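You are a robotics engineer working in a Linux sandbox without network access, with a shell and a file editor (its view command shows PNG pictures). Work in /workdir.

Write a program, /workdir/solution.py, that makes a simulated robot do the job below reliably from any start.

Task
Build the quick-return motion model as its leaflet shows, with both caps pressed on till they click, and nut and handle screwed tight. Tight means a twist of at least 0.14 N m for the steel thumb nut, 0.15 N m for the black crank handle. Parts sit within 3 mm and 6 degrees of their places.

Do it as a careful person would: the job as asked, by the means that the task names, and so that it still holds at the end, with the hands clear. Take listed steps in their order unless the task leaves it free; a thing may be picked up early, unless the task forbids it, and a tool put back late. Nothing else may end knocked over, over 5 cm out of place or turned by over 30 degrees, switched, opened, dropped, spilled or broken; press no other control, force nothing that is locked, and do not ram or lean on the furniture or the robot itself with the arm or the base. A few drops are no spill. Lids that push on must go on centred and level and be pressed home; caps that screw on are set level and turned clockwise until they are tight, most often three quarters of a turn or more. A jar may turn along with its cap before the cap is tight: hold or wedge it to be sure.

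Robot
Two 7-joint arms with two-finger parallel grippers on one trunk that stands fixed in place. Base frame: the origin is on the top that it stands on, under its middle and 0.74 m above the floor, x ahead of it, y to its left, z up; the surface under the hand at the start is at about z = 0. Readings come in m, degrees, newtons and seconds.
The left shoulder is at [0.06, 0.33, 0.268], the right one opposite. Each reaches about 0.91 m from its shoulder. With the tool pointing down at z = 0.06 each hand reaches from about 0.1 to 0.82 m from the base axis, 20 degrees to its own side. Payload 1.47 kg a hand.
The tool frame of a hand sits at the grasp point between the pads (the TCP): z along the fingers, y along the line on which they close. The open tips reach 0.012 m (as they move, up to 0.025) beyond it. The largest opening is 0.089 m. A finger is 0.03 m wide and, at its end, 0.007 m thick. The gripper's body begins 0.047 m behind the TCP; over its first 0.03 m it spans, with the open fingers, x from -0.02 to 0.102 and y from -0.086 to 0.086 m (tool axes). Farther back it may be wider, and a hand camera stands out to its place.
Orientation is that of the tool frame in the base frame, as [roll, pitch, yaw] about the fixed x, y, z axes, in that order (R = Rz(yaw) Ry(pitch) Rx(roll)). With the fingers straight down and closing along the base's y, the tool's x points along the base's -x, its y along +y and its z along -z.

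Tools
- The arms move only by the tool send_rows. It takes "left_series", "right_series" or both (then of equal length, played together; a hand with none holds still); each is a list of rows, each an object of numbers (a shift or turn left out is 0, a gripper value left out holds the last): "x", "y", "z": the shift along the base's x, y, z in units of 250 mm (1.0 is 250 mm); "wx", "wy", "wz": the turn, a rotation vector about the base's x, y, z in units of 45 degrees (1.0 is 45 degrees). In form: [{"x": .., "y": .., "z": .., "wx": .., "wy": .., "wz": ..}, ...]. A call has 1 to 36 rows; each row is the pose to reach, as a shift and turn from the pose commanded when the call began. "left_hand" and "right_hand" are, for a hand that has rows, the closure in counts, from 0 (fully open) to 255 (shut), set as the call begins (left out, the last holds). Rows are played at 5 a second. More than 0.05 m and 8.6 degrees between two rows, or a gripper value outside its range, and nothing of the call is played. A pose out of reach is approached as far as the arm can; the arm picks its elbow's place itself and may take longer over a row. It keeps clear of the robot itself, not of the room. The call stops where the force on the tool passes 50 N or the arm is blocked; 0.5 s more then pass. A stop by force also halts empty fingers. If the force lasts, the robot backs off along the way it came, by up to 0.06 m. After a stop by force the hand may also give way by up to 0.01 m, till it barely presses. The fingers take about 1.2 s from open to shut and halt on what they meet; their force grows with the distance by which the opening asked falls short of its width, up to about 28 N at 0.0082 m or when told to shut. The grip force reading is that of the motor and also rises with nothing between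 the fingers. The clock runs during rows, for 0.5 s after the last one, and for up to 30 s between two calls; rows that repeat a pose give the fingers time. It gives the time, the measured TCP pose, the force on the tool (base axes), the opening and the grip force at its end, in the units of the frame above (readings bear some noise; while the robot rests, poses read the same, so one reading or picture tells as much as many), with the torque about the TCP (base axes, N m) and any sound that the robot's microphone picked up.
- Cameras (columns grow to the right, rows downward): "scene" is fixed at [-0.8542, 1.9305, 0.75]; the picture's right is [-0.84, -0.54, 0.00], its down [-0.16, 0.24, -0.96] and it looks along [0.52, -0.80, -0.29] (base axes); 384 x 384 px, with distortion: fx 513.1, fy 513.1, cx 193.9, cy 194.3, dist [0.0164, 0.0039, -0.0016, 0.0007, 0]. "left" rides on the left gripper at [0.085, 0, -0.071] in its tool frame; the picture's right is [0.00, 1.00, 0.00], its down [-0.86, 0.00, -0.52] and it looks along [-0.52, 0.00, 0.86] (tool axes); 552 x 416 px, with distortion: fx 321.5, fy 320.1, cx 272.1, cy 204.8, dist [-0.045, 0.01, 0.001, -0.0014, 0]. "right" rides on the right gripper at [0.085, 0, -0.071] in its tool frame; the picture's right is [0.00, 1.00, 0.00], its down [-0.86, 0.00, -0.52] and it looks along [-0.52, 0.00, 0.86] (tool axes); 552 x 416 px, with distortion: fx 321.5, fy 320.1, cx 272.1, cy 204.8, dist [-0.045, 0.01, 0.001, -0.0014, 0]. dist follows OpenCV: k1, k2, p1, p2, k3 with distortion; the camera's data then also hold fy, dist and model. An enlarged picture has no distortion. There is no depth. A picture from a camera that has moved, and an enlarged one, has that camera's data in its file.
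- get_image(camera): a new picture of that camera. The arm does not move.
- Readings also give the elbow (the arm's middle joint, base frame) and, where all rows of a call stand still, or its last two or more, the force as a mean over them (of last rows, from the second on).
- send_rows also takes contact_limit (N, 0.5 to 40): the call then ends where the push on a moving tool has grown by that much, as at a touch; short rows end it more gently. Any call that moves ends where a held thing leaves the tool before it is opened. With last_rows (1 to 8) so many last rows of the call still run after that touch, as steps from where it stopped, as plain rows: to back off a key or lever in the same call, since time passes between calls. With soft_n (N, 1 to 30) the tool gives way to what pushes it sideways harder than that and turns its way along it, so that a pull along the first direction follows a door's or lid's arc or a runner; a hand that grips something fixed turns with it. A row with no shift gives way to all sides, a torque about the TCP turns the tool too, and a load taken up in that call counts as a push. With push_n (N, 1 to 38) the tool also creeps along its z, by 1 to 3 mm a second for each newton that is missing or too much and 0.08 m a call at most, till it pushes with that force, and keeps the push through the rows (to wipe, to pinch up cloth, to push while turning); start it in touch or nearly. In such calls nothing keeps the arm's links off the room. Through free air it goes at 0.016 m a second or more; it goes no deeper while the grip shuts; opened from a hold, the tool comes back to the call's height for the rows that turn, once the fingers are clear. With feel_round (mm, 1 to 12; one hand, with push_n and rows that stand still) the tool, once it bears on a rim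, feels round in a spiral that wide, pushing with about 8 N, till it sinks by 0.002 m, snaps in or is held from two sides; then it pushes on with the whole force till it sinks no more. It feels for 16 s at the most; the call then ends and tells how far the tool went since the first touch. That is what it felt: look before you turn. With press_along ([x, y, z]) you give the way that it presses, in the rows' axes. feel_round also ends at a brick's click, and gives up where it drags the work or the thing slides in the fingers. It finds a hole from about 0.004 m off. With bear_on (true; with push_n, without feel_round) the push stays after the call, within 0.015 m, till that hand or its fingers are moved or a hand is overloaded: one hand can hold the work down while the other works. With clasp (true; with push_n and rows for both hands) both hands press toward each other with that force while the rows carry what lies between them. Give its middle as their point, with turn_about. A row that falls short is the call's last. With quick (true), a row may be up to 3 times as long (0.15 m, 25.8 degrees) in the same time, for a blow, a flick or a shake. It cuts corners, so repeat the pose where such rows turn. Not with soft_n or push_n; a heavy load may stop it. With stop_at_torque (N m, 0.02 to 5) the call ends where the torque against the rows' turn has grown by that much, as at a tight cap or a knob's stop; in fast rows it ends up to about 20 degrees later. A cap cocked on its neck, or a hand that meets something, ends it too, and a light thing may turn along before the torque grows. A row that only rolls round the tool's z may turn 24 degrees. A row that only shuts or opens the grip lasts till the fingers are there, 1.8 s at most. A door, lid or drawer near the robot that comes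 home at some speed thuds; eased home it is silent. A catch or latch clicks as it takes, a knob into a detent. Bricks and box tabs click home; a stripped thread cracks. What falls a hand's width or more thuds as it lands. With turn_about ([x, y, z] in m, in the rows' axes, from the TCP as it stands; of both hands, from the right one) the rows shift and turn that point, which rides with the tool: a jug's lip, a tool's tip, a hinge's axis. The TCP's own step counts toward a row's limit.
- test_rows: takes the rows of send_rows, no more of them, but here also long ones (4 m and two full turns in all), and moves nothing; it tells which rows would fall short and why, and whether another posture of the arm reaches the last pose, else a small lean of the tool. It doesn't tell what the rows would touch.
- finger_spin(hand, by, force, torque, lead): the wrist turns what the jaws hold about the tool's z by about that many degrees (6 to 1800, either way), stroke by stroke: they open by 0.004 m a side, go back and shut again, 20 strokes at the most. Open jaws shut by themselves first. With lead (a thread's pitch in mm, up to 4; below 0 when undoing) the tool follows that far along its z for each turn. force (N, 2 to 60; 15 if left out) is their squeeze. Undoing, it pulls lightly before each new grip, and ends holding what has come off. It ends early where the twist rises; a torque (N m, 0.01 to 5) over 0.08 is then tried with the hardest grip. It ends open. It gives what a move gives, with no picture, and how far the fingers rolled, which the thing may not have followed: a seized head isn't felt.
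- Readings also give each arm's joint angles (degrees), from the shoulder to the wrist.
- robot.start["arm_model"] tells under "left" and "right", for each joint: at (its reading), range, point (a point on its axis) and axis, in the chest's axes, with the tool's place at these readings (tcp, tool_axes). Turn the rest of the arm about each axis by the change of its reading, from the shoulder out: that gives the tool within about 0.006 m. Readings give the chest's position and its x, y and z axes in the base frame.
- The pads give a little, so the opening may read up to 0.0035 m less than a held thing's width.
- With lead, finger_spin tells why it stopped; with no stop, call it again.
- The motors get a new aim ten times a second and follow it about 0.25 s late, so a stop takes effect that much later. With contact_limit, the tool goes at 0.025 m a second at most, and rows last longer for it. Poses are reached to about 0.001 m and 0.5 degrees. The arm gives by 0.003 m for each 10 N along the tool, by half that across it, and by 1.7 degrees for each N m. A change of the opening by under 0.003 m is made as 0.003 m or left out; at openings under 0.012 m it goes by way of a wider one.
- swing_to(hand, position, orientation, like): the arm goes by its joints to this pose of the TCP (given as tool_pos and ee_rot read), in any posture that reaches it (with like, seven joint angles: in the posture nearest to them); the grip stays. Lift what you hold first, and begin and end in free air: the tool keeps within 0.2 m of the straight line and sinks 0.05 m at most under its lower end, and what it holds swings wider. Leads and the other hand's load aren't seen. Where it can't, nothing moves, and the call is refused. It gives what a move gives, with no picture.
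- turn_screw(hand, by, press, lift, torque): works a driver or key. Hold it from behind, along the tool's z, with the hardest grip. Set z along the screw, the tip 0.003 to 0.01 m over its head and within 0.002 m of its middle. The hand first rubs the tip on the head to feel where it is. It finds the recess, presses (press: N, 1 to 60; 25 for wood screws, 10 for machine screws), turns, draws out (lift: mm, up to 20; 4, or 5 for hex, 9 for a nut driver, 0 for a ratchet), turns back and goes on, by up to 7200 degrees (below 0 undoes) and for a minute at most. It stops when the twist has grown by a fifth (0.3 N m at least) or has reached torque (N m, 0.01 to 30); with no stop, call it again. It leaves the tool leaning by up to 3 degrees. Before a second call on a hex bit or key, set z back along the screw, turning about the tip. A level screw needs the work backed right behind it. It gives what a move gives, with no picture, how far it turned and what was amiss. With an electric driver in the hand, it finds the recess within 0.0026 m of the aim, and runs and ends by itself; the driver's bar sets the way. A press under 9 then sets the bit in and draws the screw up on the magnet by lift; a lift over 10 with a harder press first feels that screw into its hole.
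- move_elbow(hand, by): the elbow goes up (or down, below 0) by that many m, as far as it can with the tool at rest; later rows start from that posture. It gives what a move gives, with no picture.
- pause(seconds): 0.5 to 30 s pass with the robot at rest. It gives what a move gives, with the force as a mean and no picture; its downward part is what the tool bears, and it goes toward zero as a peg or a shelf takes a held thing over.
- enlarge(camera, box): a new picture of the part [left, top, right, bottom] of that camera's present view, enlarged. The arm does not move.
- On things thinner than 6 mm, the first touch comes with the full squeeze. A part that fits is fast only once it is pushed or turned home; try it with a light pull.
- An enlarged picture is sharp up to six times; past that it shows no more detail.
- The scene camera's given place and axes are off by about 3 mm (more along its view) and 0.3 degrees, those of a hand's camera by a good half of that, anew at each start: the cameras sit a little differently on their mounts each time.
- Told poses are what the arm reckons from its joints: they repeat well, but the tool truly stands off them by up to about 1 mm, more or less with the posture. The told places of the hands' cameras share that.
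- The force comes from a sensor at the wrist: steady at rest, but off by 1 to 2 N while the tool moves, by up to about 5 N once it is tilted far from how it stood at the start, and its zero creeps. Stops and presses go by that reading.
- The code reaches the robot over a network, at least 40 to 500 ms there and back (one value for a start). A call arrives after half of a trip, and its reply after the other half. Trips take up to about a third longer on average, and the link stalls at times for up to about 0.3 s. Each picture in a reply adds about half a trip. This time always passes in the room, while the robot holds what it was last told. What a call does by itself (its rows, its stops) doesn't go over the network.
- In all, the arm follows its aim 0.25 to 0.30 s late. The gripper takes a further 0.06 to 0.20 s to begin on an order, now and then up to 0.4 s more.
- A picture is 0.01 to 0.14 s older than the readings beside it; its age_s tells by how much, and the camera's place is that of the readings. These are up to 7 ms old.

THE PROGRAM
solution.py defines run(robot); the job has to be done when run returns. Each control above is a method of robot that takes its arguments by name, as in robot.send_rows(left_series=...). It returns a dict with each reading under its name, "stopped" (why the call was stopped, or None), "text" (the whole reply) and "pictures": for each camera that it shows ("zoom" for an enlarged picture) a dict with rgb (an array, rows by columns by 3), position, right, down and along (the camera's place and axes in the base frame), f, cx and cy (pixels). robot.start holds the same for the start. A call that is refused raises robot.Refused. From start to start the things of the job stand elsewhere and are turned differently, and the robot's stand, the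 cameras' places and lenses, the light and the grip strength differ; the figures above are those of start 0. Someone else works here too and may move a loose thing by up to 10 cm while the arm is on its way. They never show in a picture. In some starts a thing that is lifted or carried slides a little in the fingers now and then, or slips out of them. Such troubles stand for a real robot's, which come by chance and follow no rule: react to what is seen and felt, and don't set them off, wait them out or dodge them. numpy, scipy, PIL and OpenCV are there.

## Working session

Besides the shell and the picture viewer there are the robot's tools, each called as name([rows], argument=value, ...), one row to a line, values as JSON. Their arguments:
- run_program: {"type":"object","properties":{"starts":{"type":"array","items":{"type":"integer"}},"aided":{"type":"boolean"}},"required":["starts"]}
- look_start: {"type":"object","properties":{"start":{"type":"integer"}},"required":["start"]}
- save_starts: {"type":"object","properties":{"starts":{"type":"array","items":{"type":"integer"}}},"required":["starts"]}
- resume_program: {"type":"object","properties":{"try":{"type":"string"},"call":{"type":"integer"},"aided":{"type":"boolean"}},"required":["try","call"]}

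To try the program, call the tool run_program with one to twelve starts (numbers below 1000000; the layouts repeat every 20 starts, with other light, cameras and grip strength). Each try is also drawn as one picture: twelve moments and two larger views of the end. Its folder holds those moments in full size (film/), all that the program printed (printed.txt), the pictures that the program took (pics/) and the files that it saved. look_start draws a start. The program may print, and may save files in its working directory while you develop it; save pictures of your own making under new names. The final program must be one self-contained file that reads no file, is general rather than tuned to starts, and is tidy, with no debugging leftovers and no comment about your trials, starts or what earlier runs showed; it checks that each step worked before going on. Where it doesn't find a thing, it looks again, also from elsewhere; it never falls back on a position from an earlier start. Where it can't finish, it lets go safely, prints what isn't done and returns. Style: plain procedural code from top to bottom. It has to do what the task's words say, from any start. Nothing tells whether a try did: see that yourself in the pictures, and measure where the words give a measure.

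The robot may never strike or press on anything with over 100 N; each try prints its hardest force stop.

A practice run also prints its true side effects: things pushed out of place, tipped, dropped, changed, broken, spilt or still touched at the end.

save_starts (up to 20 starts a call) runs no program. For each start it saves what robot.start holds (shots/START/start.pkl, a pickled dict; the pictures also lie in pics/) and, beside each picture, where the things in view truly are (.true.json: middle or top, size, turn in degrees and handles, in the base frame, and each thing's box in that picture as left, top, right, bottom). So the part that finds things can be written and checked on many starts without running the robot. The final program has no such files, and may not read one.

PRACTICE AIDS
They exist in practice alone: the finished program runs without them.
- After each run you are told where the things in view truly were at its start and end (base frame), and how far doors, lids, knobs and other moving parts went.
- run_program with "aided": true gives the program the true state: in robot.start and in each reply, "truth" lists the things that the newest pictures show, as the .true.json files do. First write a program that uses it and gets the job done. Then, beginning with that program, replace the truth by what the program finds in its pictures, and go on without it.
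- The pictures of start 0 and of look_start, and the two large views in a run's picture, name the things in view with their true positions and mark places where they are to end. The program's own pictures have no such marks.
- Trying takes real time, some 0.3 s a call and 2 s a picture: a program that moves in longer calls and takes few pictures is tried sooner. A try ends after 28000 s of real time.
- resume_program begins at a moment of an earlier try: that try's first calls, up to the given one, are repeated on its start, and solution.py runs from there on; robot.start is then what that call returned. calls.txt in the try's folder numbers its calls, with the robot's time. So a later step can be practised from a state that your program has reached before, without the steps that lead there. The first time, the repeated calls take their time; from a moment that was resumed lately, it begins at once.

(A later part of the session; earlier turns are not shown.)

run_program(starts=[121,120,123,124,125,127,128,129,130,131,133,134], aided=true)

```text
start 121: the program did not end by itself; ended at 48 s after 65 calls; force stops 0; side effects: none; picture: runs/051_start121/film.png
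truly, at the start (base frame, m): motion board middle [0.281, 0.054, 0.028], turned -87.0 degrees; blue crank wheel middle [0.206, 0.369, 0.027], turned -8.0 degrees; orange timing pin middle [0.359, 0.287, 0.026], turned -138.0 degrees; yellow slotted arm middle [0.457, 0.437, 0.02], turned -28.0 degrees; brass slide block middle [0.29, 0.29, 0.013], turned -7.0 degrees; guide rail middle [0.343, -0.209, 0.015], turned 11.0 degrees; guide rail middle [0.487, -0.375, 0.006], turned -93.0 degrees; green ram middle [0.474, -0.255, 0.03], turned -89.0 degrees; black link middle [0.225, -0.346, 0.021], turned -4.0 degrees; curved red arrow middle [0.257, -0.189, 0.014], turned -135.0 degrees; double red arrow middle [0.345, -0.363, 0.014], turned -173.0 degrees; white push cap middle [0.478, 0.393, 0.015], turned 177.0 degrees; steel thumb nut middle [0.428, 0.36, 0.015], turned 112.0 degrees; black crank handle middle [0.333, 0.384, 0.019], turned 106.0 degrees; motion model leaflet middle [0.624, 0.04, 0.133], turned -90.0 degrees; parts board middle [0.315, -0.274, 0.009], turned -94.0 degrees
truly, at the end (base frame, m): motion board middle [0.281, 0.054, 0.028], turned -87.0 degrees; blue crank wheel middle [0.206, 0.369, 0.027], turned -8.0 degrees; orange timing pin middle [0.359, 0.287, 0.026], turned -138.0 degrees; yellow slotted arm middle [0.457, 0.437, 0.02], turned -28.0 degrees; guide rail middle [0.343, -0.209, 0.015], turned 11.0 degrees; guide rail middle [0.487, -0.375, 0.006], turned -93.0 degrees; green ram middle [0.474, -0.255, 0.03], turned -89.0 degrees; black link middle [0.225, -0.346, 0.021], turned -4.0 degrees; curved red arrow middle [0.257, -0.189, 0.014], turned -135.0 degrees; double red arrow middle [0.345, -0.363, 0.014], turned -173.0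 degrees; white push cap middle [0.226, 0.234, 0.007], turned -50.0 degrees; white push cap middle [0.478, 0.393, 0.015], turned 177.0 degrees; steel thumb nut middle [0.428, 0.36, 0.015], turned 112.0 degrees; black crank handle middle [0.333, 0.384, 0.019], turned 106.0 degrees; parts board middle [0.315, -0.274, 0.009], turned -94.0 degrees; parts board middle [0.323, 0.41, 0.014], turned -81.0 degrees

start 120: the program ran to its end; ended at 1662 s after 686 calls; force stops 0; side effects: none; picture: runs/051_start120/film.png
truly, at the start (base frame, m): motion board middle [0.297, 0.051, 0.028], turned -91.0 degrees; blue crank wheel middle [0.306, 0.329, 0.027], turned -14.0 degrees; orange timing pin middle [0.239, 0.41, 0.026], turned 116.0 degrees; yellow slotted arm middle [0.41, 0.437, 0.025], turned 11.0 degrees; brass slide block middle [0.298, 0.51, 0.01], turned 171.0 degrees; guide rail middle [0.331, -0.186, 0.015], turned -112.0 degrees; guide rail middle [0.459, -0.256, 0.015], turned 125.0 degrees; green ram middle [0.216, -0.174, 0.03], turned -95.0 degrees; black link middle [0.227, -0.348, 0.021], turned -7.0 degrees; curved red arrow middle [0.427, -0.394, 0.014], turned 91.0 degrees; double red arrow middle [0.334, -0.34, 0.014], turned -43.0 degrees; white push cap middle [0.422, 0.23, 0.008], turned -5.0 degrees; steel thumb nut middle [0.454, 0.275, 0.015], turned 52.0 degrees; black crank handle middle [0.434, 0.329, 0.019], turned -110.0 degrees; motion model leaflet middle [0.63, 0.027, 0.133], turned -91.0 degrees; parts board middle [0.321, -0.281, 0.009], turned -97.0 degrees
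truly, at the end (base frame, m): motion board middle [0.296, 0.051, 0.028], turned -91.0 degrees; blue crank wheel middle [0.329, 0.08, 0.038], turned -91.0 degrees; orange timing pin middle [0.296, 0.081, 0.026], turned 14.0 degrees; yellow slotted arm middle [0.351, 0.081, 0.048], turned -78.0 degrees; brass slide block middle [0.351, 0.08, 0.042], turned 13.0 degrees; guide rail middle [0.26, -0.013, 0.023], turned -90.0 degrees; guide rail middle [0.26, -0.052, 0.023], turned 89.0 degrees; green ram middle [0.299, -0.034, 0.038], turned -91.0 degrees; black link middle [0.336, -0.027, 0.048], turned 11.0 degrees; curved red arrow middle [0.272, 0.084, 0.022], turned -90.0 degrees; double red arrow middle [0.259, -0.084, 0.022], turned -91.0 degrees; white push cap middle [0.299, -0.034, 0.058], turned 47.0 degrees; white push cap middle [0.372, -0.02, 0.058], turned 111.0 degrees; steel thumb nut middle [0.33, 0.181, 0.051], turned 28.0 degrees; black crank handle middle [0.351, 0.08, 0.058], turned -161.0 degrees; parts board middle [0.34, 0.372, 0.014], turned -91.0 degrees
The model is built: both caps clicked, and the nut and the handle are tight.

start 123: the program did not end by itself; ended at 50 s after 65 calls; force stops 0; side effects: none; picture: runs/051_start123/film.png
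truly, at the start (base frame, m): motion board middle [0.292, 0.062, 0.028], turned 171.0 degrees; blue crank wheel middle [0.247, 0.284, 0.027], turned -176.0 degrees; orange timing pin middle [0.324, 0.248, 0.026], turned 38.0 degrees; yellow slotted arm middle [0.278, 0.447, 0.025], turned -146.0 degrees; brass slide block middle [0.343, 0.401, 0.013], turned 75.0 degrees; guide rail middle [0.282, -0.153, 0.015], turned -103.0 degrees; guide rail middle [0.424, -0.373, 0.015], turned -65.0 degrees; green ram middle [0.263, -0.273, 0.03], turned 166.0 degrees; black link middle [0.23, -0.324, 0.021], turned -13.0 degrees; curved red arrow middle [0.443, -0.238, 0.014], turned -176.0 degrees; double red arrow middle [0.26, -0.392, 0.012], turned -106.0 degrees; white push cap middle [0.438, 0.514, 0.01], turned -150.0 degrees; white push cap middle [0.409, 0.343, 0.015], turned -107.0 degrees; steel thumb nut middle [0.524, 0.307, 0.01], turned 76.0 degrees; black crank handle middle [0.528, 0.458, 0.015], turned 109.0 degrees; parts board middle [0.356, 0.375, 0.014], turned -90.0 degrees
truly, at the end (base frame, m): motion board middle [0.292, 0.062, 0.028], turned 171.0 degrees; blue crank wheel middle [0.247, 0.284, 0.027], turned -176.0 degrees; orange timing pin middle [0.324, 0.248, 0.026], turned 38.0 degrees; yellow slotted arm middle [0.278, 0.447, 0.025], turned -146.0 degrees; brass slide block middle [0.343, 0.401, 0.013], turned 75.0 degrees; guide rail middle [0.282, -0.153, 0.015], turned -103.0 degrees; guide rail middle [0.424, -0.373, 0.015], turned -65.0 degrees; green ram middle [0.263, -0.273, 0.03], turned 166.0 degrees; black link middle [0.23, -0.324, 0.021], turned -13.0 degrees; curved red arrow middle [0.443, -0.238, 0.014], turned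 -176.0 degrees; double red arrow middle [0.26, -0.392, 0.012], turned -106.0 degrees; white push cap middle [0.438, 0.514, 0.01], turned -150.0 degrees; white push cap middle [0.409, 0.343, 0.015], turned -107.0 degrees; steel thumb nut middle [0.524, 0.307, 0.01], turned 76.0 degrees; black crank handle middle [0.528, 0.458, 0.015], turned 109.0 degrees; parts board middle [0.33, -0.267, 0.009], turned -103.0 degrees

start 124: the program ran to its end; ended at 1253 s after 596 calls; force stops 0; side effects: none; picture: runs/051_start124/film.png
truly, at the start (base frame, m): motion board middle [0.323, -0.036, 0.028], turned -88.0 degrees; blue crank wheel middle [0.19, 0.212, 0.026], turned -122.0 degrees; orange timing pin middle [0.414, 0.269, 0.026], turned -156.0 degrees; yellow slotted arm middle [0.317, 0.374, 0.026], turned 36.0 degrees; brass slide block middle [0.458, 0.178, 0.013], turned -11.0 degrees; guide rail middle [0.488, -0.456, 0.015], turned -6.0 degrees; guide rail middle [0.266, -0.401, 0.015], turned -91.0 degrees; green ram middle [0.297, -0.238, 0.03], turned -21.0 degrees; black link middle [0.253, -0.434, 0.021], turned -2.0 degrees; curved red arrow middle [0.379, -0.351, 0.014], turned 100.0 degrees; double red arrow middle [0.305, -0.496, 0.012], turned -108.0 degrees; white push cap middle [0.495, 0.168, 0.015], turned -124.0 degrees; white push cap middle [0.286, 0.167, 0.015], turned 116.0 degrees; steel thumb nut middle [0.347, 0.228, 0.015], turned 163.0 degrees; black crank handle middle [0.467, 0.352, 0.019], turned -49.0 degrees; parts board middle [0.341, -0.36, 0.009], turned -92.0 degrees
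truly, at the end (base frame, m): motion board middle [0.323, -0.036, 0.028], turned -88.0 degrees; blue crank wheel middle [0.354, -0.005, 0.038], turned -88.0 degrees; orange timing pin middle [0.321, -0.006, 0.026], turned 124.0 degrees; yellow slotted arm middle [0.376, -0.004, 0.049], turned -76.0 degrees; brass slide block middle [0.377, -0.005, 0.042], turned -75.0 degrees; guide rail middle [0.291, -0.141, 0.023], turned 92.0 degrees; guide rail middle [0.289, -0.101, 0.023], turned -88.0 degrees; green ram middle [0.329, -0.121, 0.038], turned -88.0 degrees; black link middle [0.365, -0.112, 0.048], turned 13.0 degrees; curved red arrow middle [0.298, -0.004, 0.022], turned -88.0 degrees; double red arrow middle [0.292, -0.173, 0.022], turned -88.0 degrees; white push cap middle [0.329, -0.121, 0.058], turned -122.0 degrees; white push cap middle [0.401, -0.104, 0.058], turned 87.0 degrees; steel thumb nut middle [0.351, 0.095, 0.051], turned 124.0 degrees; black crank handle middle [0.376, -0.005, 0.058], turned -105.0 degrees; parts board middle [0.341, -0.36, 0.009], turned -92.0 degrees
The model is built: both caps clicked, and the nut and the handle are tight.

start 125: the program ran to its end; ended at 1702 s after 727 calls; force stops 0; side effects: none; picture: runs/051_start125/film.png
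truly, at the start (base frame, m): motion board middle [0.271, -0.044, 0.028], turned -89.0 degrees; blue crank wheel middle [0.282, 0.282, 0.027], turned -91.0 degrees; orange timing pin middle [0.513, 0.258, 0.026], turned -29.0 degrees; yellow slotted arm middle [0.269, 0.392, 0.025], turned 13.0 degrees; brass slide block middle [0.194, 0.253, 0.011], turned -42.0 degrees; guide rail middle [0.33, -0.29, 0.015], turned 157.0 degrees; guide rail middle [0.318, -0.395, 0.015], turned -94.0 degrees; green ram middle [0.437, -0.481, 0.03], turned -71.0 degrees; black link middle [0.235, -0.437, 0.021], turned -1.0 degrees; curved red arrow middle [0.208, -0.269, 0.014], turned -153.0 degrees; double red arrow middle [0.491, -0.351, 0.012], turned -148.0 degrees; white push cap middle [0.541, 0.316, 0.007], turned -179.0 degrees; white push cap middle [0.287, 0.152, 0.007], turned 6.0 degrees; steel thumb nut middle [0.375, 0.277, 0.015], turned 91.0 degrees; black crank handle middle [0.467, 0.359, 0.019], turned -98.0 degrees; motion model leaflet middle [0.619, -0.073, 0.133], turned -90.0 degrees
truly, at the end (base frame, m): motion board middle [0.27, -0.044, 0.028], turned -89.0 degrees; blue crank wheel middle [0.302, -0.014, 0.038], turned -89.0 degrees; orange timing pin middle [0.269, -0.014, 0.026], turned -27.0 degrees; yellow slotted arm middle [0.324, -0.013, 0.048], turned -76.0 degrees; brass slide block middle [0.324, -0.013, 0.042], turned -77.0 degrees; guide rail middle [0.237, -0.149, 0.023], turned 91.0 degrees; guide rail middle [0.236, -0.109, 0.023], turned -89.0 degrees; green ram middle [0.275, -0.128, 0.038], turned -89.0 degrees; black link middle [0.312, -0.12, 0.048], turned 12.0 degrees; curved red arrow middle [0.245, -0.012, 0.022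], turned -89.0 degrees; double red arrow middle [0.237, -0.181, 0.022], turned -89.0 degrees; white push cap middle [0.275, -0.128, 0.058], turned 82.0 degrees; white push cap middle [0.348, -0.113, 0.058], turned -22.0 degrees; steel thumb nut middle [0.3, 0.086, 0.051], turned -22.0 degrees; black crank handle middle [0.324, -0.014, 0.058], turned -165.0 degrees; parts board middle [0.356, 0.319, 0.014], turned -88.0 degrees
The model is built: both caps clicked, and the nut and the handle are tight.

start 127: the simulator could not run this start; take another

start 128: the program ran to its end; ended at 1624 s after 733 calls; force stops 0; side effects: none; picture: runs/051_start128/film.png
truly, at the start (base frame, m): motion board middle [0.254, -0.036, 0.028], turned -178.0 degrees; blue crank wheel middle [0.291, 0.273, 0.027], turned 97.0 degrees; orange timing pin middle [0.278, 0.196, 0.026], turned 25.0 degrees; yellow slotted arm middle [0.356, 0.363, 0.03], turned 0.0 degrees; brass slide block middle [0.459, 0.415, 0.009], turned -155.0 degrees; guide rail middle [0.268, -0.254, 0.015], turned -91.0 degrees; guide rail middle [0.187, -0.341, 0.015], turned -33.0 degrees; green ram middle [0.472, -0.475, 0.03], turned 32.0 degrees; black link middle [0.251, -0.432, 0.021], turned -1.0 degrees; curved red arrow middle [0.438, -0.272, 0.014], turned -133.0 degrees; double red arrow middle [0.362, -0.399, 0.014], turned -91.0 degrees; white push cap middle [0.505, 0.334, 0.015], turned -172.0 degrees; white push cap middle [0.167, 0.206, 0.007], turned -71.0 degrees; steel thumb nut middle [0.236, 0.162, 0.015], turned -43.0 degrees; black crank handle middle [0.453, 0.278, 0.019], turned -33.0 degrees; parts board middle [0.356, 0.275, 0.014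], turned -90.0 degrees
truly, at the end (base frame, m): motion board middle [0.254, -0.035, 0.028], turned -178.0 degrees; blue crank wheel middle [0.285, -0.065, 0.038], turned -179.0 degrees; orange timing pin middle [0.284, -0.033, 0.026], turned -32.0 degrees; yellow slotted arm middle [0.287, -0.087, 0.049], turned -165.0 degrees; brass slide block middle [0.286, -0.088, 0.042], turned -165.0 degrees; guide rail middle [0.149, -0.003, 0.023], turned -178.0 degrees; guide rail middle [0.188, -0.002, 0.023], turned -178.0 degrees; green ram middle [0.17, -0.041, 0.038], turned -178.0 degrees; black link middle [0.179, -0.077, 0.048], turned 104.0 degrees; curved red arrow middle [0.286, -0.009, 0.022], turned -177.0 degrees; double red arrow middle [0.117, -0.005, 0.022], turned -178.0 degrees; white push cap middle [0.17, -0.041, 0.058], turned 117.0 degrees; white push cap middle [0.187, -0.113, 0.058], turned 84.0 degrees; steel thumb nut middle [0.386, -0.061, 0.051], turned -81.0 degrees; black crank handle middle [0.286, -0.087, 0.058], turned -89.0 degrees; parts board middle [0.338, -0.356, 0.009], turned -91.0 degrees
The model is built: both caps clicked, and the nut and the handle are tight.

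start 129: the program ran to its end; ended at 1315 s after 598 calls; force stops 0; side effects: none; picture: runs/051_start129/film.png
truly, at the start (base frame, m): motion board middle [0.311, -0.19, 0.028], turned -90.0 degrees; blue crank wheel middle [0.191, 0.096, 0.027], turned 121.0 degrees; orange timing pin middle [0.404, 0.033, 0.026], turned 38.0 degrees; yellow slotted arm middle [0.38, 0.188, 0.02], turned -71.0 degrees; brass slide block middle [0.406, -0.004, 0.013], turned -75.0 degrees; guide rail middle [0.387, -0.641, 0.014], turned 162.0 degrees; guide rail middle [0.356, -0.401, 0.015], turned 63.0 degrees; green ram middle [0.298, -0.629, 0.03], turned 136.0 degrees; black link middle [0.271, -0.583, 0.021], turned 0.0 degrees; curved red arrow middle [0.408, -0.508, 0.014], turned 39.0 degrees; double red arrow middle [0.497, -0.588, 0.014], turned 13.0 degrees; white push cap middle [0.497, 0.054, 0.015], turned -131.0 degrees; white push cap middle [0.475, 0.206, 0.015], turned 60.0 degrees; steel thumb nut middle [0.383, 0.069, 0.015], turned 15.0 degrees; black crank handle middle [0.515, 0.151, 0.019], turned 178.0 degrees; parts board middle [0.356, -0.505, 0.009], turned -90.0 degrees
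truly, at the end (base frame, m): motion board middle [0.311, -0.19, 0.028], turned -90.0 degrees; blue crank wheel middle [0.343, -0.16, 0.038], turned -91.0 degrees; orange timing pin middle [0.31, -0.16, 0.026], turned 23.0 degrees; yellow slotted arm middle [0.365, -0.159, 0.048], turned -77.0 degrees; brass slide block middle [0.365, -0.16, 0.042], turned -167.0 degrees; guide rail middle [0.275, -0.294, 0.023], turned -90.0 degrees; guide rail middle [0.275, -0.254, 0.023], turned 90.0 degrees; green ram middle [0.313, -0.275, 0.038], turned -90.0 degrees; black link middle [0.351, -0.267, 0.048], turned 12.0 degrees; curved red arrow middle [0.286, -0.157, 0.022], turned -90.0 degrees; double red arrow middle [0.275, -0.326, 0.022], turned 90.0 degrees; white push cap middle [0.387, -0.259, 0.058], turned -161.0 degrees; white push cap middle [0.313, -0.275, 0.058], turned 13.0 degrees; steel thumb nut middle [0.342, -0.06, 0.051], turned -19.0 degrees; black crank handle middle [0.365, -0.16, 0.058], turned 120.0 degrees; motion model leaflet middle [0.628, -0.202, 0.133], turned -90.0 degrees
The model is built: both caps clicked, and the nut and the handle are tight.

start 130: the program ran to its end; ended at 1705 s after 730 calls; force stops 0; side effects: none; picture: runs/051_start130/film.png
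truly, at the start (base frame, m): motion board middle [0.246, -0.111, 0.028], turned 0.0 degrees; blue crank wheel middle [0.228, 0.209, 0.027], turned -38.0 degrees; orange timing pin middle [0.349, 0.282, 0.026], turned 86.0 degrees; yellow slotted arm middle [0.514, 0.269, 0.022], turned -3.0 degrees; brass slide block middle [0.528, 0.216, 0.01], turned -85.0 degrees; guide rail middle [0.213, -0.388, 0.015], turned 63.0 degrees; guide rail middle [0.495, -0.481, 0.015], turned -89.0 degrees; green ram middle [0.204, -0.451, 0.03], turned -90.0 degrees; black link middle [0.271, -0.533, 0.021], turned 0.0 degrees; curved red arrow middle [0.512, -0.399, 0.014], turned -15.0 degrees; double red arrow middle [0.369, -0.403, 0.014], turned -96.0 degrees; white push cap middle [0.186, 0.097, 0.007], turned -67.0 degrees; white push cap middle [0.346, 0.227, 0.015], turned 114.0 degrees; steel thumb nut middle [0.366, 0.121, 0.015], turned -101.0 degrees; black crank handle middle [0.295, 0.106, 0.019], turned -46.0 degrees; parts board middle [0.356, 0.175, 0.014], turned -90.0 degrees
truly, at the end (base frame, m): motion board middle [0.245, -0.111, 0.028], turned 0.0 degrees; blue crank wheel middle [0.215, -0.079, 0.038], turned -1.0 degrees; orange timing pin middle [0.215, -0.112, 0.026], turned 33.0 degrees; yellow slotted arm middle [0.215, -0.058, 0.049], turned 13.0 degrees; brass slide block middle [0.215, -0.057, 0.042], turned -78.0 degrees; guide rail middle [0.309, -0.147, 0.023], turned -180.0 degrees; guide rail middle [0.349, -0.147, 0.023], turned 0.0 degrees; green ram middle [0.33, -0.108, 0.038], turned 0.0 degrees; black link middle [0.322, -0.072, 0.048], turned 102.0 degrees; curved red arrow middle [0.212, -0.136, 0.022], turned 1.0 degrees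; double red arrow middle [0.382, -0.146, 0.022], turned 0.0 degrees; white push cap middle [0.33, -0.108, 0.058], turned -23.0 degrees; white push cap middle [0.315, -0.035, 0.058], turned 67.0 degrees; steel thumb nut middle [0.115, -0.08, 0.051], turned 70.0 degrees; black crank handle middle [0.215, -0.057, 0.058], turned -90.0 degrees; parts board middle [0.356, -0.455, 0.009], turned -90.0 degrees
The model is built: both caps clicked, and the nut and the handle are tight.

start 131: the program ran to its end; ended at 2257 s after 1065 calls; force stops 0; side effects: none; picture: runs/051_start131/film.png
truly, at the start (base frame, m): motion board middle [0.302, -0.085, 0.028], turned -92.0 degrees; blue crank wheel middle [0.243, 0.171, 0.027], turned -85.0 degrees; orange timing pin middle [0.458, 0.182, 0.026], turned 171.0 degrees; yellow slotted arm middle [0.247, 0.285, 0.02], turned 16.0 degrees; brass slide block middle [0.5, 0.252, 0.01], turned -131.0 degrees; guide rail middle [0.23, -0.327, 0.015], turned -81.0 degrees; guide rail middle [0.207, -0.434, 0.015], turned -39.0 degrees; green ram middle [0.406, -0.263, 0.016], turned 117.0 degrees; black link middle [0.233, -0.526, 0.021], turned 5.0 degrees; curved red arrow middle [0.322, -0.409, 0.014], turned 55.0 degrees; double red arrow middle [0.416, -0.522, 0.014], turned 21.0 degrees; white push cap middle [0.349, 0.186, 0.015], turned 68.0 degrees; white push cap middle [0.24, 0.256, 0.015], turned 58.0 degrees; steel thumb nut middle [0.238, 0.362, 0.015], turned -121.0 degrees; black crank handle middle [0.344, 0.384, 0.015], turned -176.0 degrees; parts board middle [0.329, 0.24, 0.014], turned -85.0 degrees
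truly, at the end (base frame, m): motion board middle [0.302, -0.084, 0.028], turned -92.0 degrees; blue crank wheel middle [0.335, -0.056, 0.038], turned -93.0 degrees; orange timing pin middle [0.302, -0.054, 0.026], turned -170.0 degrees; yellow slotted arm middle [0.357, -0.057, 0.048], turned -80.0 degrees; brass slide block middle [0.357, -0.057, 0.042], turned -170.0 degrees; guide rail middle [0.263, -0.147, 0.023], turned -92.0 degrees; guide rail middle [0.262, -0.186, 0.023], turned -93.0 degrees; green ram middle [0.302, -0.169, 0.038], turned 88.0 degrees; black link middle [0.339, -0.163, 0.048], turned 9.0 degrees; curved red arrow middle [0.46, 0.068, 0.006], turned 55.0 degrees; double red arrow middle [0.261, -0.219, 0.022], turned 88.0 degrees; white push cap middle [0.375, -0.158, 0.058], turned 35.0 degrees; white push cap middle [0.302, -0.169, 0.058], turned 15.0 degrees; steel thumb nut middle [0.339, 0.044, 0.051], turned 114.0 degrees; black crank handle middle [0.357, -0.057, 0.058], turned 40.0 degrees; parts board middle [0.329, 0.24, 0.014], turned -85.0 degrees
Not fitted: curved arrow

start 133: the program did not end by itself; ended at 49 s after 64 calls; force stops 0; side effects: none; picture: runs/051_start133/film.png
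truly, at the start (base frame, m): motion board middle [0.316, -0.043, 0.028], turned -87.0 degrees; blue crank wheel middle [0.187, 0.204, 0.026], turned -21.0 degrees; orange timing pin middle [0.481, 0.272, 0.026], turned -107.0 degrees; yellow slotted arm middle [0.25, 0.309, 0.02], turned 174.0 degrees; brass slide block middle [0.401, 0.36, 0.013], turned -69.0 degrees; guide rail middle [0.284, -0.255, 0.015], turned -90.0 degrees; guide rail middle [0.353, -0.469, 0.015], turned -85.0 degrees; green ram middle [0.247, -0.313, 0.03], turned -13.0 degrees; black link middle [0.271, -0.433, 0.021], turned 0.0 degrees; curved red arrow middle [0.355, -0.343, 0.014], turned -134.0 degrees; double red arrow middle [0.512, -0.325, 0.014], turned -8.0 degrees; white push cap middle [0.42, 0.181, 0.015], turned -107.0 degrees; white push cap middle [0.255, 0.309, 0.015], turned -102.0 degrees; steel thumb nut middle [0.525, 0.305, 0.009], turned -6.0 degrees; black crank handle middle [0.409, 0.274, 0.019], turned -52.0 degrees; parts board middle [0.356, -0.355, 0.009], turned -90.0 degrees
truly, at the end (base frame, m): motion board middle [0.316, -0.043, 0.028], turned -87.0 degrees; blue crank wheel middle [0.187, 0.204, 0.026], turned -21.0 degrees; orange timing pin middle [0.481, 0.272, 0.026], turned -107.0 degrees; yellow slotted arm middle [0.25, 0.309, 0.02], turned 174.0 degrees; brass slide block middle [0.401, 0.36, 0.013], turned -69.0 degrees; guide rail middle [0.284, -0.255, 0.015], turned -90.0 degrees; guide rail middle [0.353, -0.469, 0.015], turned -85.0 degrees; green ram middle [0.247, -0.313, 0.03], turned -13.0 degrees; black link middle [0.271, -0.433, 0.021], turned 0.0 degrees; curved red arrow middle [0.355, -0.343, 0.014], turned -134.0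 degrees; double red arrow middle [0.512, -0.325, 0.014], turned -8.0 degrees; white push cap middle [0.42, 0.181, 0.015], turned -107.0 degrees; white push cap middle [0.255, 0.309, 0.015], turned -102.0 degrees; steel thumb nut middle [0.525, 0.305, 0.009], turned -6.0 degrees; black crank handle middle [0.409, 0.274, 0.019], turned -52.0 degrees; parts board middle [0.356, -0.355, 0.009], turned -90.0 degrees

start 134: the program ran to its end; ended at 1783 s after 825 calls; force stops 0; side effects: none; picture: runs/051_start134/film.png
truly, at the start (base frame, m): motion board middle [0.311, -0.04, 0.028], turned -90.0 degrees; blue crank wheel middle [0.188, 0.192, 0.026], turned 39.0 degrees; orange timing pin middle [0.386, 0.227, 0.026], turned 20.0 degrees; yellow slotted arm middle [0.315, 0.365, 0.027], turned 22.0 degrees; brass slide block middle [0.305, 0.187, 0.013], turned -130.0 degrees; guide rail middle [0.174, -0.296, 0.006], turned -138.0 degrees; guide rail middle [0.318, -0.23, 0.015], turned 92.0 degrees; green ram middle [0.405, -0.306, 0.03], turned 179.0 degrees; black link middle [0.271, -0.433, 0.021], turned 0.0 degrees; curved red arrow middle [0.512, -0.357, 0.014], turned -71.0 degrees; double red arrow middle [0.392, -0.422, 0.014], turned 140.0 degrees; white push cap middle [0.322, 0.288, 0.015], turned 93.0 degrees; white push cap middle [0.339, 0.248, 0.015], turned 111.0 degrees; steel thumb nut middle [0.523, 0.341, 0.01], turned -103.0 degrees; black crank handle middle [0.46, 0.135, 0.015], turned 71.0 degrees; parts board middle [0.356, -0.355, 0.009], turned -90.0 degrees
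truly, at the end (base frame, m): motion board middle [0.31, -0.039, 0.028], turned -90.0 degrees; blue crank wheel middle [0.342, -0.009, 0.038], turned -91.0 degrees; orange timing pin middle [0.309, -0.009, 0.026], turned 36.0 degrees; yellow slotted arm middle [0.364, -0.009, 0.049], turned -77.0 degrees; brass slide block middle [0.364, -0.01, 0.042], turned -168.0 degrees; guide rail middle [0.274, -0.143, 0.023], turned -90.0 degrees; guide rail middle [0.274, -0.104, 0.023], turned 90.0 degrees; green ram middle [0.313, -0.124, 0.038], turned -90.0 degrees; black link middle [0.349, -0.116, 0.048], turned 11.0 degrees; curved red arrow middle [0.285, -0.007, 0.022], turned -90.0 degrees; double red arrow middle [0.275, -0.175, 0.022], turned 90.0 degrees; white push cap middle [0.386, -0.109, 0.058], turned 60.0 degrees; white push cap middle [0.313, -0.124, 0.058], turned 66.0 degrees; steel thumb nut middle [0.341, 0.091, 0.051], turned -128.0 degrees; black crank handle middle [0.364, -0.01, 0.058], turned 107.0 degrees; parts board middle [0.356, -0.355, 0.009], turned -90.0 degrees
The model is built: both caps clicked, and the nut and the handle are tight.
```

```bash
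cd /workdir; for s in 121 123 133 127; do echo == $s; ls -la --time-style=full-iso runs/051_start$s | cut -c24- | head -12; cat runs/051_start$s/printed.txt | tail -5; cat runs/051_start$s/log.txt | tail -3; tail -2 runs/051_start$s/calls.txt; done; grep -h END runs/051_*/log.txt; free -m; nproc
```

```text
== 121

ent     4096 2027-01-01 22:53:45.536661994 +0000 .
ent     4096 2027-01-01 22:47:33.580646305 +0000 ..
ent     1164 1970-01-01 00:00:00.000000000 +0000 calls.txt
ent     4096 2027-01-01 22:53:44.876661966 +0000 film
ent  1023779 1970-01-01 00:00:00.000000000 +0000 film.png
ent 11605977 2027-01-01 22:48:29.128648648 +0000 k0065_survey.pkl
ent        0 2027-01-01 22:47:10.432645329 +0000 log.txt
ent     4096 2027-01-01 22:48:22.159784574 +0000 pics
ent        0 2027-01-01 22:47:09.667504784 +0000 printed.txt
ent   147441 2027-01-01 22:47:09.102412370 +0000 solution.py
64 48.1 s enlarge
65 48.3 s enlarge
== 123

ent     4096 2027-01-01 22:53:58.720662550 +0000 .
ent     4096 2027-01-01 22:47:33.580646305 +0000 ..
ent     1164 1970-01-01 00:00:00.000000000 +0000 calls.txt
ent     4096 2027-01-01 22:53:57.968662518 +0000 film
ent  1018212 1970-01-01 00:00:00.000000000 +0000 film.png
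ent 11095472 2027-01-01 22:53:43.836661922 +0000 k0065_survey.pkl
ent        0 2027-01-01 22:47:11.228645362 +0000 log.txt
ent     4096 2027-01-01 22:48:24.731158884 +0000 pics
ent        0 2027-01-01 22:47:10.286174956 +0000 printed.txt
ent   147441 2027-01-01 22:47:09.960468823 +0000 solution.py
64 49.3 s enlarge
65 49.5 s enlarge
== 133

ent     4096 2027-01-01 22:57:31.560671527 +0000 .
ent     4096 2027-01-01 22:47:33.580646305 +0000 ..
ent     1145 1970-01-01 00:00:00.000000000 +0000 calls.txt
ent     4096 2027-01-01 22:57:30.940671501 +0000 film
ent  1024519 1970-01-01 00:00:00.000000000 +0000 film.png
ent 10021409 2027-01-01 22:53:45.296661984 +0000 k0064_survey.pkl
ent        0 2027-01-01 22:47:11.112645357 +0000 log.txt
ent     4096 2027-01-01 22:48:24.271927525 +0000 pics
ent        0 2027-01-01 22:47:10.179486600 +0000 printed.txt
ent   147441 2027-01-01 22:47:09.876910874 +0000 solution.py
63 49.0 s enlarge
64 49.3 s enlarge
== 127

ent     4096 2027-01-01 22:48:32.272648781 +0000 .
ent     4096 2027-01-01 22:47:33.580646305 +0000 ..
ent     4096 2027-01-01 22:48:22.784648380 +0000 .link
ent 11374002 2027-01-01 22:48:32.520648791 +0000 k0065_survey.pkl
ent        0 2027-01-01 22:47:11.308645366 +0000 log.txt
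ent     4096 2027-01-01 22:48:22.782940930 +0000 pics
ent        0 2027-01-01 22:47:10.318006189 +0000 printed.txt
ent   147441 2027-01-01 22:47:09.763539173 +0000 solution.py
 682 1662 END real 3540 cpu 215 rss 473
 594 1253 END real 3090 cpu 193 rss 458
 706 1702 END real 3564 cpu 225 rss 449
 711 1624 END real 3533 cpu 260 rss 435
 598 1315 END real 3076 cpu 179 rss 420
 723 1705 END real 3549 cpu 201 rss 415
1057 2257 END real 4368 cpu 446 rss 445
 747 1783 END real 4103 cpu 553 rss 469
               total        used        free      shared  buff/cache   available
Mem:            3984         360        3639          13         216        3624
Swap:              0           0           0
2tail: cannot open 'runs/051_start127/calls.txt' for reading: No such file or directory
```

```bash
cd /workdir && awk '/STEP curved/{f=1} f' runs/051_start131/log.txt | grep -v "adjust True" | cut -c1-175 | head -110
```

```text
 709 1457 STEP curved arrow 0
 714 1464  inspect curved arrow True [ 321.7 -407.9   13.8] s0.67 err [-0.3  1.1 -0.2] tilt 0/0 cpu 1.6
 714 1464  plan right cost 1.50 open +18 pitch 0 lean 0 yaw 44 at [-11.  -62.2   1.5] cpu 3.6
 720 1480   advance left -0.0 F [ 0.2 -0.2  0. ] off [0.36, -0.16]
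 721 1481  grip True w 14.9/14.6
 724 1486   load e0.68 d [-0.16, 0.05, -0.06] [0. 0. 0.] err [-0.2 -0.4 -0.2] tilt 0/0 cpu 0.2
 728 1499   advance left 0.1 F [ 0.5 -0.2 -0.2] off [0.19, 0.46]
 732 1506  put_down True [401.8 217.4  88.5] lean 0
 737 1514  inspect curved arrow True [401.  227.2  15. ] s0.63 err [-0.  -0.8  1. ] tilt 0/0 cpu 1.9
 737 1514  plan left cost 1.00 open +18 pitch 0 lean 0 yaw 58 at [-11.  -62.2   1.5] cpu 9.0
 743 1536   advance left 0.3 F [ 0.  -0.4  1.1] off [0.47, -0.24]
 744 1538  grip True w 14.9/14.6
 747 1542   load e0.75 d [-0.66, 0.09, 1.8] [ 0.1 -0.3  0. ] err [-0.1 -1.  -0.6] tilt 0/0 cpu 0.2
 750 1550   advance left -0.3 F [ 0.  -0.4  0.7] off [0.12, 0.16]
 754 1557  put_down True [391.4 223.4  90.6] lean 0
 760 1562  inspect curved arrow True [401.1 227.2  14.1] s0.57 err [ 0.1 -0.8  0.1] tilt 0/0 cpu 1.4
 760 1562  plan left cost 1.37 open +18 pitch 0 lean 0 yaw -17 at [-11.  -62.2   1.5] cpu 6.5
 766 1580   advance left 0.5 F [-0.2 -0.1  1.2] off [0.5, -0.26]
 767 1582  grip True w 14.9/14.6
 770 1586   load e0.73 d [-0.55, 0.16, 0.75] [ 0.3 -0.1  0.2] err [-1.1  0.3 -0.7] tilt 0/0 cpu 0.2
 775 1599   advance left 0.9 F [ 0.  -0.4  1.7] off [0.35, -0.38]
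 779 1605  put_down True [ 451.2 -231.3   80.8] lean 0
 784 1614  inspect curved arrow True [ 461.6 -233.2    7.4] s0.39 err [-0.4 -0.2  1.4] tilt 2/0 cpu 1.6
 784 1614  plan right cost 1.15 open +18 pitch 0 lean 2 yaw -55 at [-11.  -62.2   1.5] cpu 17.3
 790 1644   advance left 0.1 F [ 0.3 -0.1  0.3] off [0.61, -0.14]
 791 1646  grip True w 15.2/14.6
 794 1650   load e0.74 d [-0.76, 0.12, 2.84] [ 0.4  1.  -0. ] err [-0.7  1.4 -0.6] tilt 1/0 cpu 0.2
 797 1658   advance left 0.3 F [0.4 0.1 0.2] off [0.07, -0.16]
 801 1665  put_down True [ 452.3 -237.3   84. ] lean 0
 807 1670  inspect curved arrow True [ 461.1 -233.     7.9] s0.41 err [0.1 0.  1.9] tilt 0/0 cpu 1.5
 807 1670  plan right cost 1.11 open +18 pitch 0 lean 0 yaw -21 at [-16.4 -61.    0. ] cpu 17.4
 813 1699   advance left 0.1 F [ 0.3 -0.4  0.3] off [0.26, -0.25]
 814 1701  grip True w 15.2/14.6
 817 1706   load e0.75 d [-0.57, 0.15, 2.78] [ 0.2 -0.1  0. ] err [-0.6  0.7 -0.1] tilt 0/0 cpu 0.2
 820 1714    . send_rows {'contact_limit': 4} | row 9 (right hand): TOUCH {} at [253.5 154.9  38.2] F [0.3, -0.1, 0.4] M [-0.03, 0.07, -0.01] w 14.9 rot [180.0, 0.0, 69.0] 
 820 1714   advance left 1.8 F [ 0.3 -0.1  0.4] off [0.49, 0.79]
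 824 1721  put_down True [253.  153.9  91.9] lean 0
 829 1728  inspect curved arrow True [250.3 165.4  14.4] s0.71 err [ 0.3 -0.6  0.4] tilt 0/0 cpu 1.9
 829 1728  plan right cost 1.00 open +18 pitch 0 lean 0 yaw 72 at [-11.  -62.2   1.5] cpu 9.1
 836 1754   advance left 0.1 F [0.2 0.1 0.3] off [-0.02, -0.22]
 837 1755  grip True w 14.9/14.6
 840 1760   load e0.73 d [-0.93, 0.09, 1.51] [ 0.3 -0.5 -0.1] err [-0.5 -1.1 -1.1] tilt 0/0 cpu 0.2
 843 1767   advance left 0.3 F [0.5 0.4 0.1] off [-0.33, -0.48]
 847 1774  put_down True [253.9 158.8  90.7] lean 0
 852 1780  inspect curved arrow True [250.1 167.7  14.2] s0.64 err [ 0.1 -0.3  0.2] tilt 0/0 cpu 2.0
 852 1780  plan right cost 0.97 open +18 pitch 0 lean 0 yaw 69 at [-11.  -62.2   1.5] cpu 9.0
 859 1807   advance left -0.5 F [ 0.1  0.4 -0.1] off [0.62, 0.16]
 860 1808  grip True w 14.9/14.6
 863 1813   load e0.74 d [-0.77, 0.11, 1.18] [ 0.1 -0.4  0.2] err [-0.3 -0.4 -1.3] tilt 1/0 cpu 0.2
 866 1822   advance left -0.2 F [0.3 0.1 0.2] off [0.02, 0.06]
 870 1829  put_down True [462.6 -91.6  80.7] lean 0
 876 1834  inspect curved arrow True [460.4 -81.3   6.6] s0.47 err [ 0.4 -0.3  0.6] tilt 0/0 cpu 1.6
 876 1834  plan right cost 0.94 open +18 pitch 0 lean 0 yaw 62 at [-11.  -62.2   1.5] cpu 18.3
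 882 1864   advance left -0.0 F [ 0.3 -0.2  0. ] off [0.13, -0.33]
 883 1866  grip True w 15.2/14.6
 886 1870   load e0.73 d [-1.59, 0.16, 1.26] [ 0.3 -0.   0.5] err [-0.2 -0.7 -0.3] tilt 0/0 cpu 0.2
 889 1878   advance left 0.5 F [ 0.1  0.2 -0.3] off [-0.03, -0.06]
 893 1884  put_down True [463.3 -90.7  80.7] lean 0
 899 1889  inspect curved arrow True [460.6 -82.5   6.4] s0.42 err [ 0.6 -0.5  0.4] tilt 1/0 cpu 1.6
 899 1889  plan right cost 1.60 open +18 pitch 0 lean 1 yaw 61 at [-11.  -62.2   2.5] cpu 15.1
 905 1917   advance left 0.0 F [0.4 0.2 0.1] off [0.16, -0.17]
 906 1918  grip True w 14.9/14.6
 909 1923   load e0.73 d [-0.9, 0.1, 1.04] [ 0.1 -1.1  0.2] err [-0.  -0.6 -1.1] tilt 1/0 cpu 0.2
 912 1931   advance left 0.2 F [ 0.2 -0.2 -0.1] off [0.16, -0.41]
 916 1938  put_down True [402.4 218.1  91.2] lean 0
 922 1946  inspect curved arrow True [400.9 226.7  13.5] s0.62 err [ 0.9 -0.3 -0.5] tilt 0/0 cpu 1.7
 922 1946  plan left cost 1.20 open +18 pitch 0 lean 0 yaw 59 at [-11.  -62.2   2.5] cpu 6.1
 928 1965   advance left 0.4 F [-0.2 -0.4  0.7] off [0.59, -0.08]
 929 1967  grip True w 14.9/14.6
 932 1971   load e0.72 d [-0.01, 0.04, -0.05] [ 0.  -0.2 -0.2] err [-0.1 -0.4 -0.2] tilt 0/0 cpu 0.2
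 935 1980   advance left 0.2 F [-0.1 -0.4  0.8] off [0.26, -0.13]
 939 1986  put_down True [390.6 223.3  89.8] lean 0
 945 1991  inspect curved arrow True [400.5 227.4  14. ] s0.61 err [ 0.5 -0.6 -0. ] tilt 0/0 cpu 1.8
 945 1991  plan left cost 1.38 open +18 pitch 0 lean 0 yaw -17 at [-11.  -62.2   1.5] cpu 7.6
 951 2011   advance left 0.3 F [-0.2 -0.4  0.9] off [0.37, -0.03]
 952 2013  grip True w 14.9/14.6
 955 2018   load e0.70 d [0.07, 0.05, 0.27] [ 0.1 -0.3 -0.1] err [ 0.1 -0.2 -0.8] tilt 0/0 cpu 0.2
 960 2030   advance left 0.7 F [-0.5 -0.7  0.5] off [-0.09, 0.13]
 964 2039  put_down True [ 450.3 -230.5   81.3] lean 0
 969 2048  inspect curved arrow True [ 460.  -232.9    5.5] s0.56 err [-0.   0.1 -0.5] tilt 0/0 cpu 1.9
 969 2048  plan right cost 1.28 open +18 pitch 0 lean 0 yaw -55 at [-11.  -62.2   2.5] cpu 10.8
 975 2073   advance left -0.3 F [ 0.3 -0.2  0.3] off [-0.29, 0.17]
 976 2075  grip True w 14.9/14.6
 979 2079   load e0.74 d [-0.77, 0.05, 0.66] [ 0.2 -0.4 -0.6] err [-0.2  0.5 -0.4] tilt 1/0 cpu 0.2
 982 2089   advance left -0.1 F [ 0.2 -0.2  0. ] off [0.04, -0.13]
 986 2095  put_down True [ 459.6 -242.3   81.6] lean 0
 991 2100  inspect curved arrow True [ 460.4 -232.2    6.8] s0.58 err [ 0.4 -0.2  0.8] tilt 0/0 cpu 1.6
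 991 2100  plan right cost 0.97 open +18 pitch 0 lean 0 yaw 43 at [-11.  -62.2   1.5] cpu 14.4
 997 2127   advance left 0.3 F [ 0.1 -0.4 -0.3] off [0.14, 0.61]
 998 2129  grip True w 15.2/14.6
1001 2133   load e0.75 d [-0.9, 0.14, 1.82] [ 0.3 -0.1  0.3] err [-0.4  0.2 -1. ] tilt 0/0 cpu 0.2
1004 2142   advance left -0.2 F [-0.1 -0.2 -0.2] off [0.16, -0.06]
1008 2148  put_down True [254.3 159.1  90.4] lean 0
1014 2155  inspect curved arrow True [250.2 167.4  14.1] s0.71 err [ 0.2 -0.6  0.1] tilt 0/0 cpu 2.0
1014 2155  plan right cost 1.00 open +18 pitch 0 lean 0 yaw 68 at [-11.  -62.2   1.5] cpu 8.5
1021 2180   advance left -0.1 F [ 0.  -0.3  0.2] off [0.08, -0.04]
1022 2181  grip True w 14.9/14.6
1025 2186   load e0.74 d [-0.62, 0.08, 1.32] [ 0.1 -0.3 -0.3] err [ 0.2 -0.5 -1.4] tilt 0/0 cpu 0.2
1028 2193   advance left -0.3 F [ 0.  -0.1 -0.2] off [-0.11, -0.09]
1032 2200  put_down True [253.8 158.5  89.7] lean 0
1037 2206  inspect curved arrow True [250.5 167.7  14.9] s0.68 err [ 0.5 -0.3  0.9] tilt 0/0 cpu 1.8
1037 2206  plan right cost 1.10 open +18 pitch 0 lean 0 yaw 69 at [-11.  -62.2   1.5] cpu 10.0
1044 2231   advance left -0.1 F [ 0.2 -0.1  0. ] off [0.31, 0.28]
1045 2233  grip True w 14.9/14.6
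1048 2238   load e0.72 d [-0.82, 0.13, 1.7] [ 0.3 -0.2  0.2] err [-0.6 -1.2 -1.1] tilt 0/0 cpu 0.2
1051 2247   advance left -0.6 F [-0.4 -0.4  0.1] off [-0.22, -0.3]
1055 2253  put_down True [460.5  58.3  81.6] lean 0
1055 2253 FAILED curved arrow
1057 2257 END real 4368 cpu 446 rss 445
```

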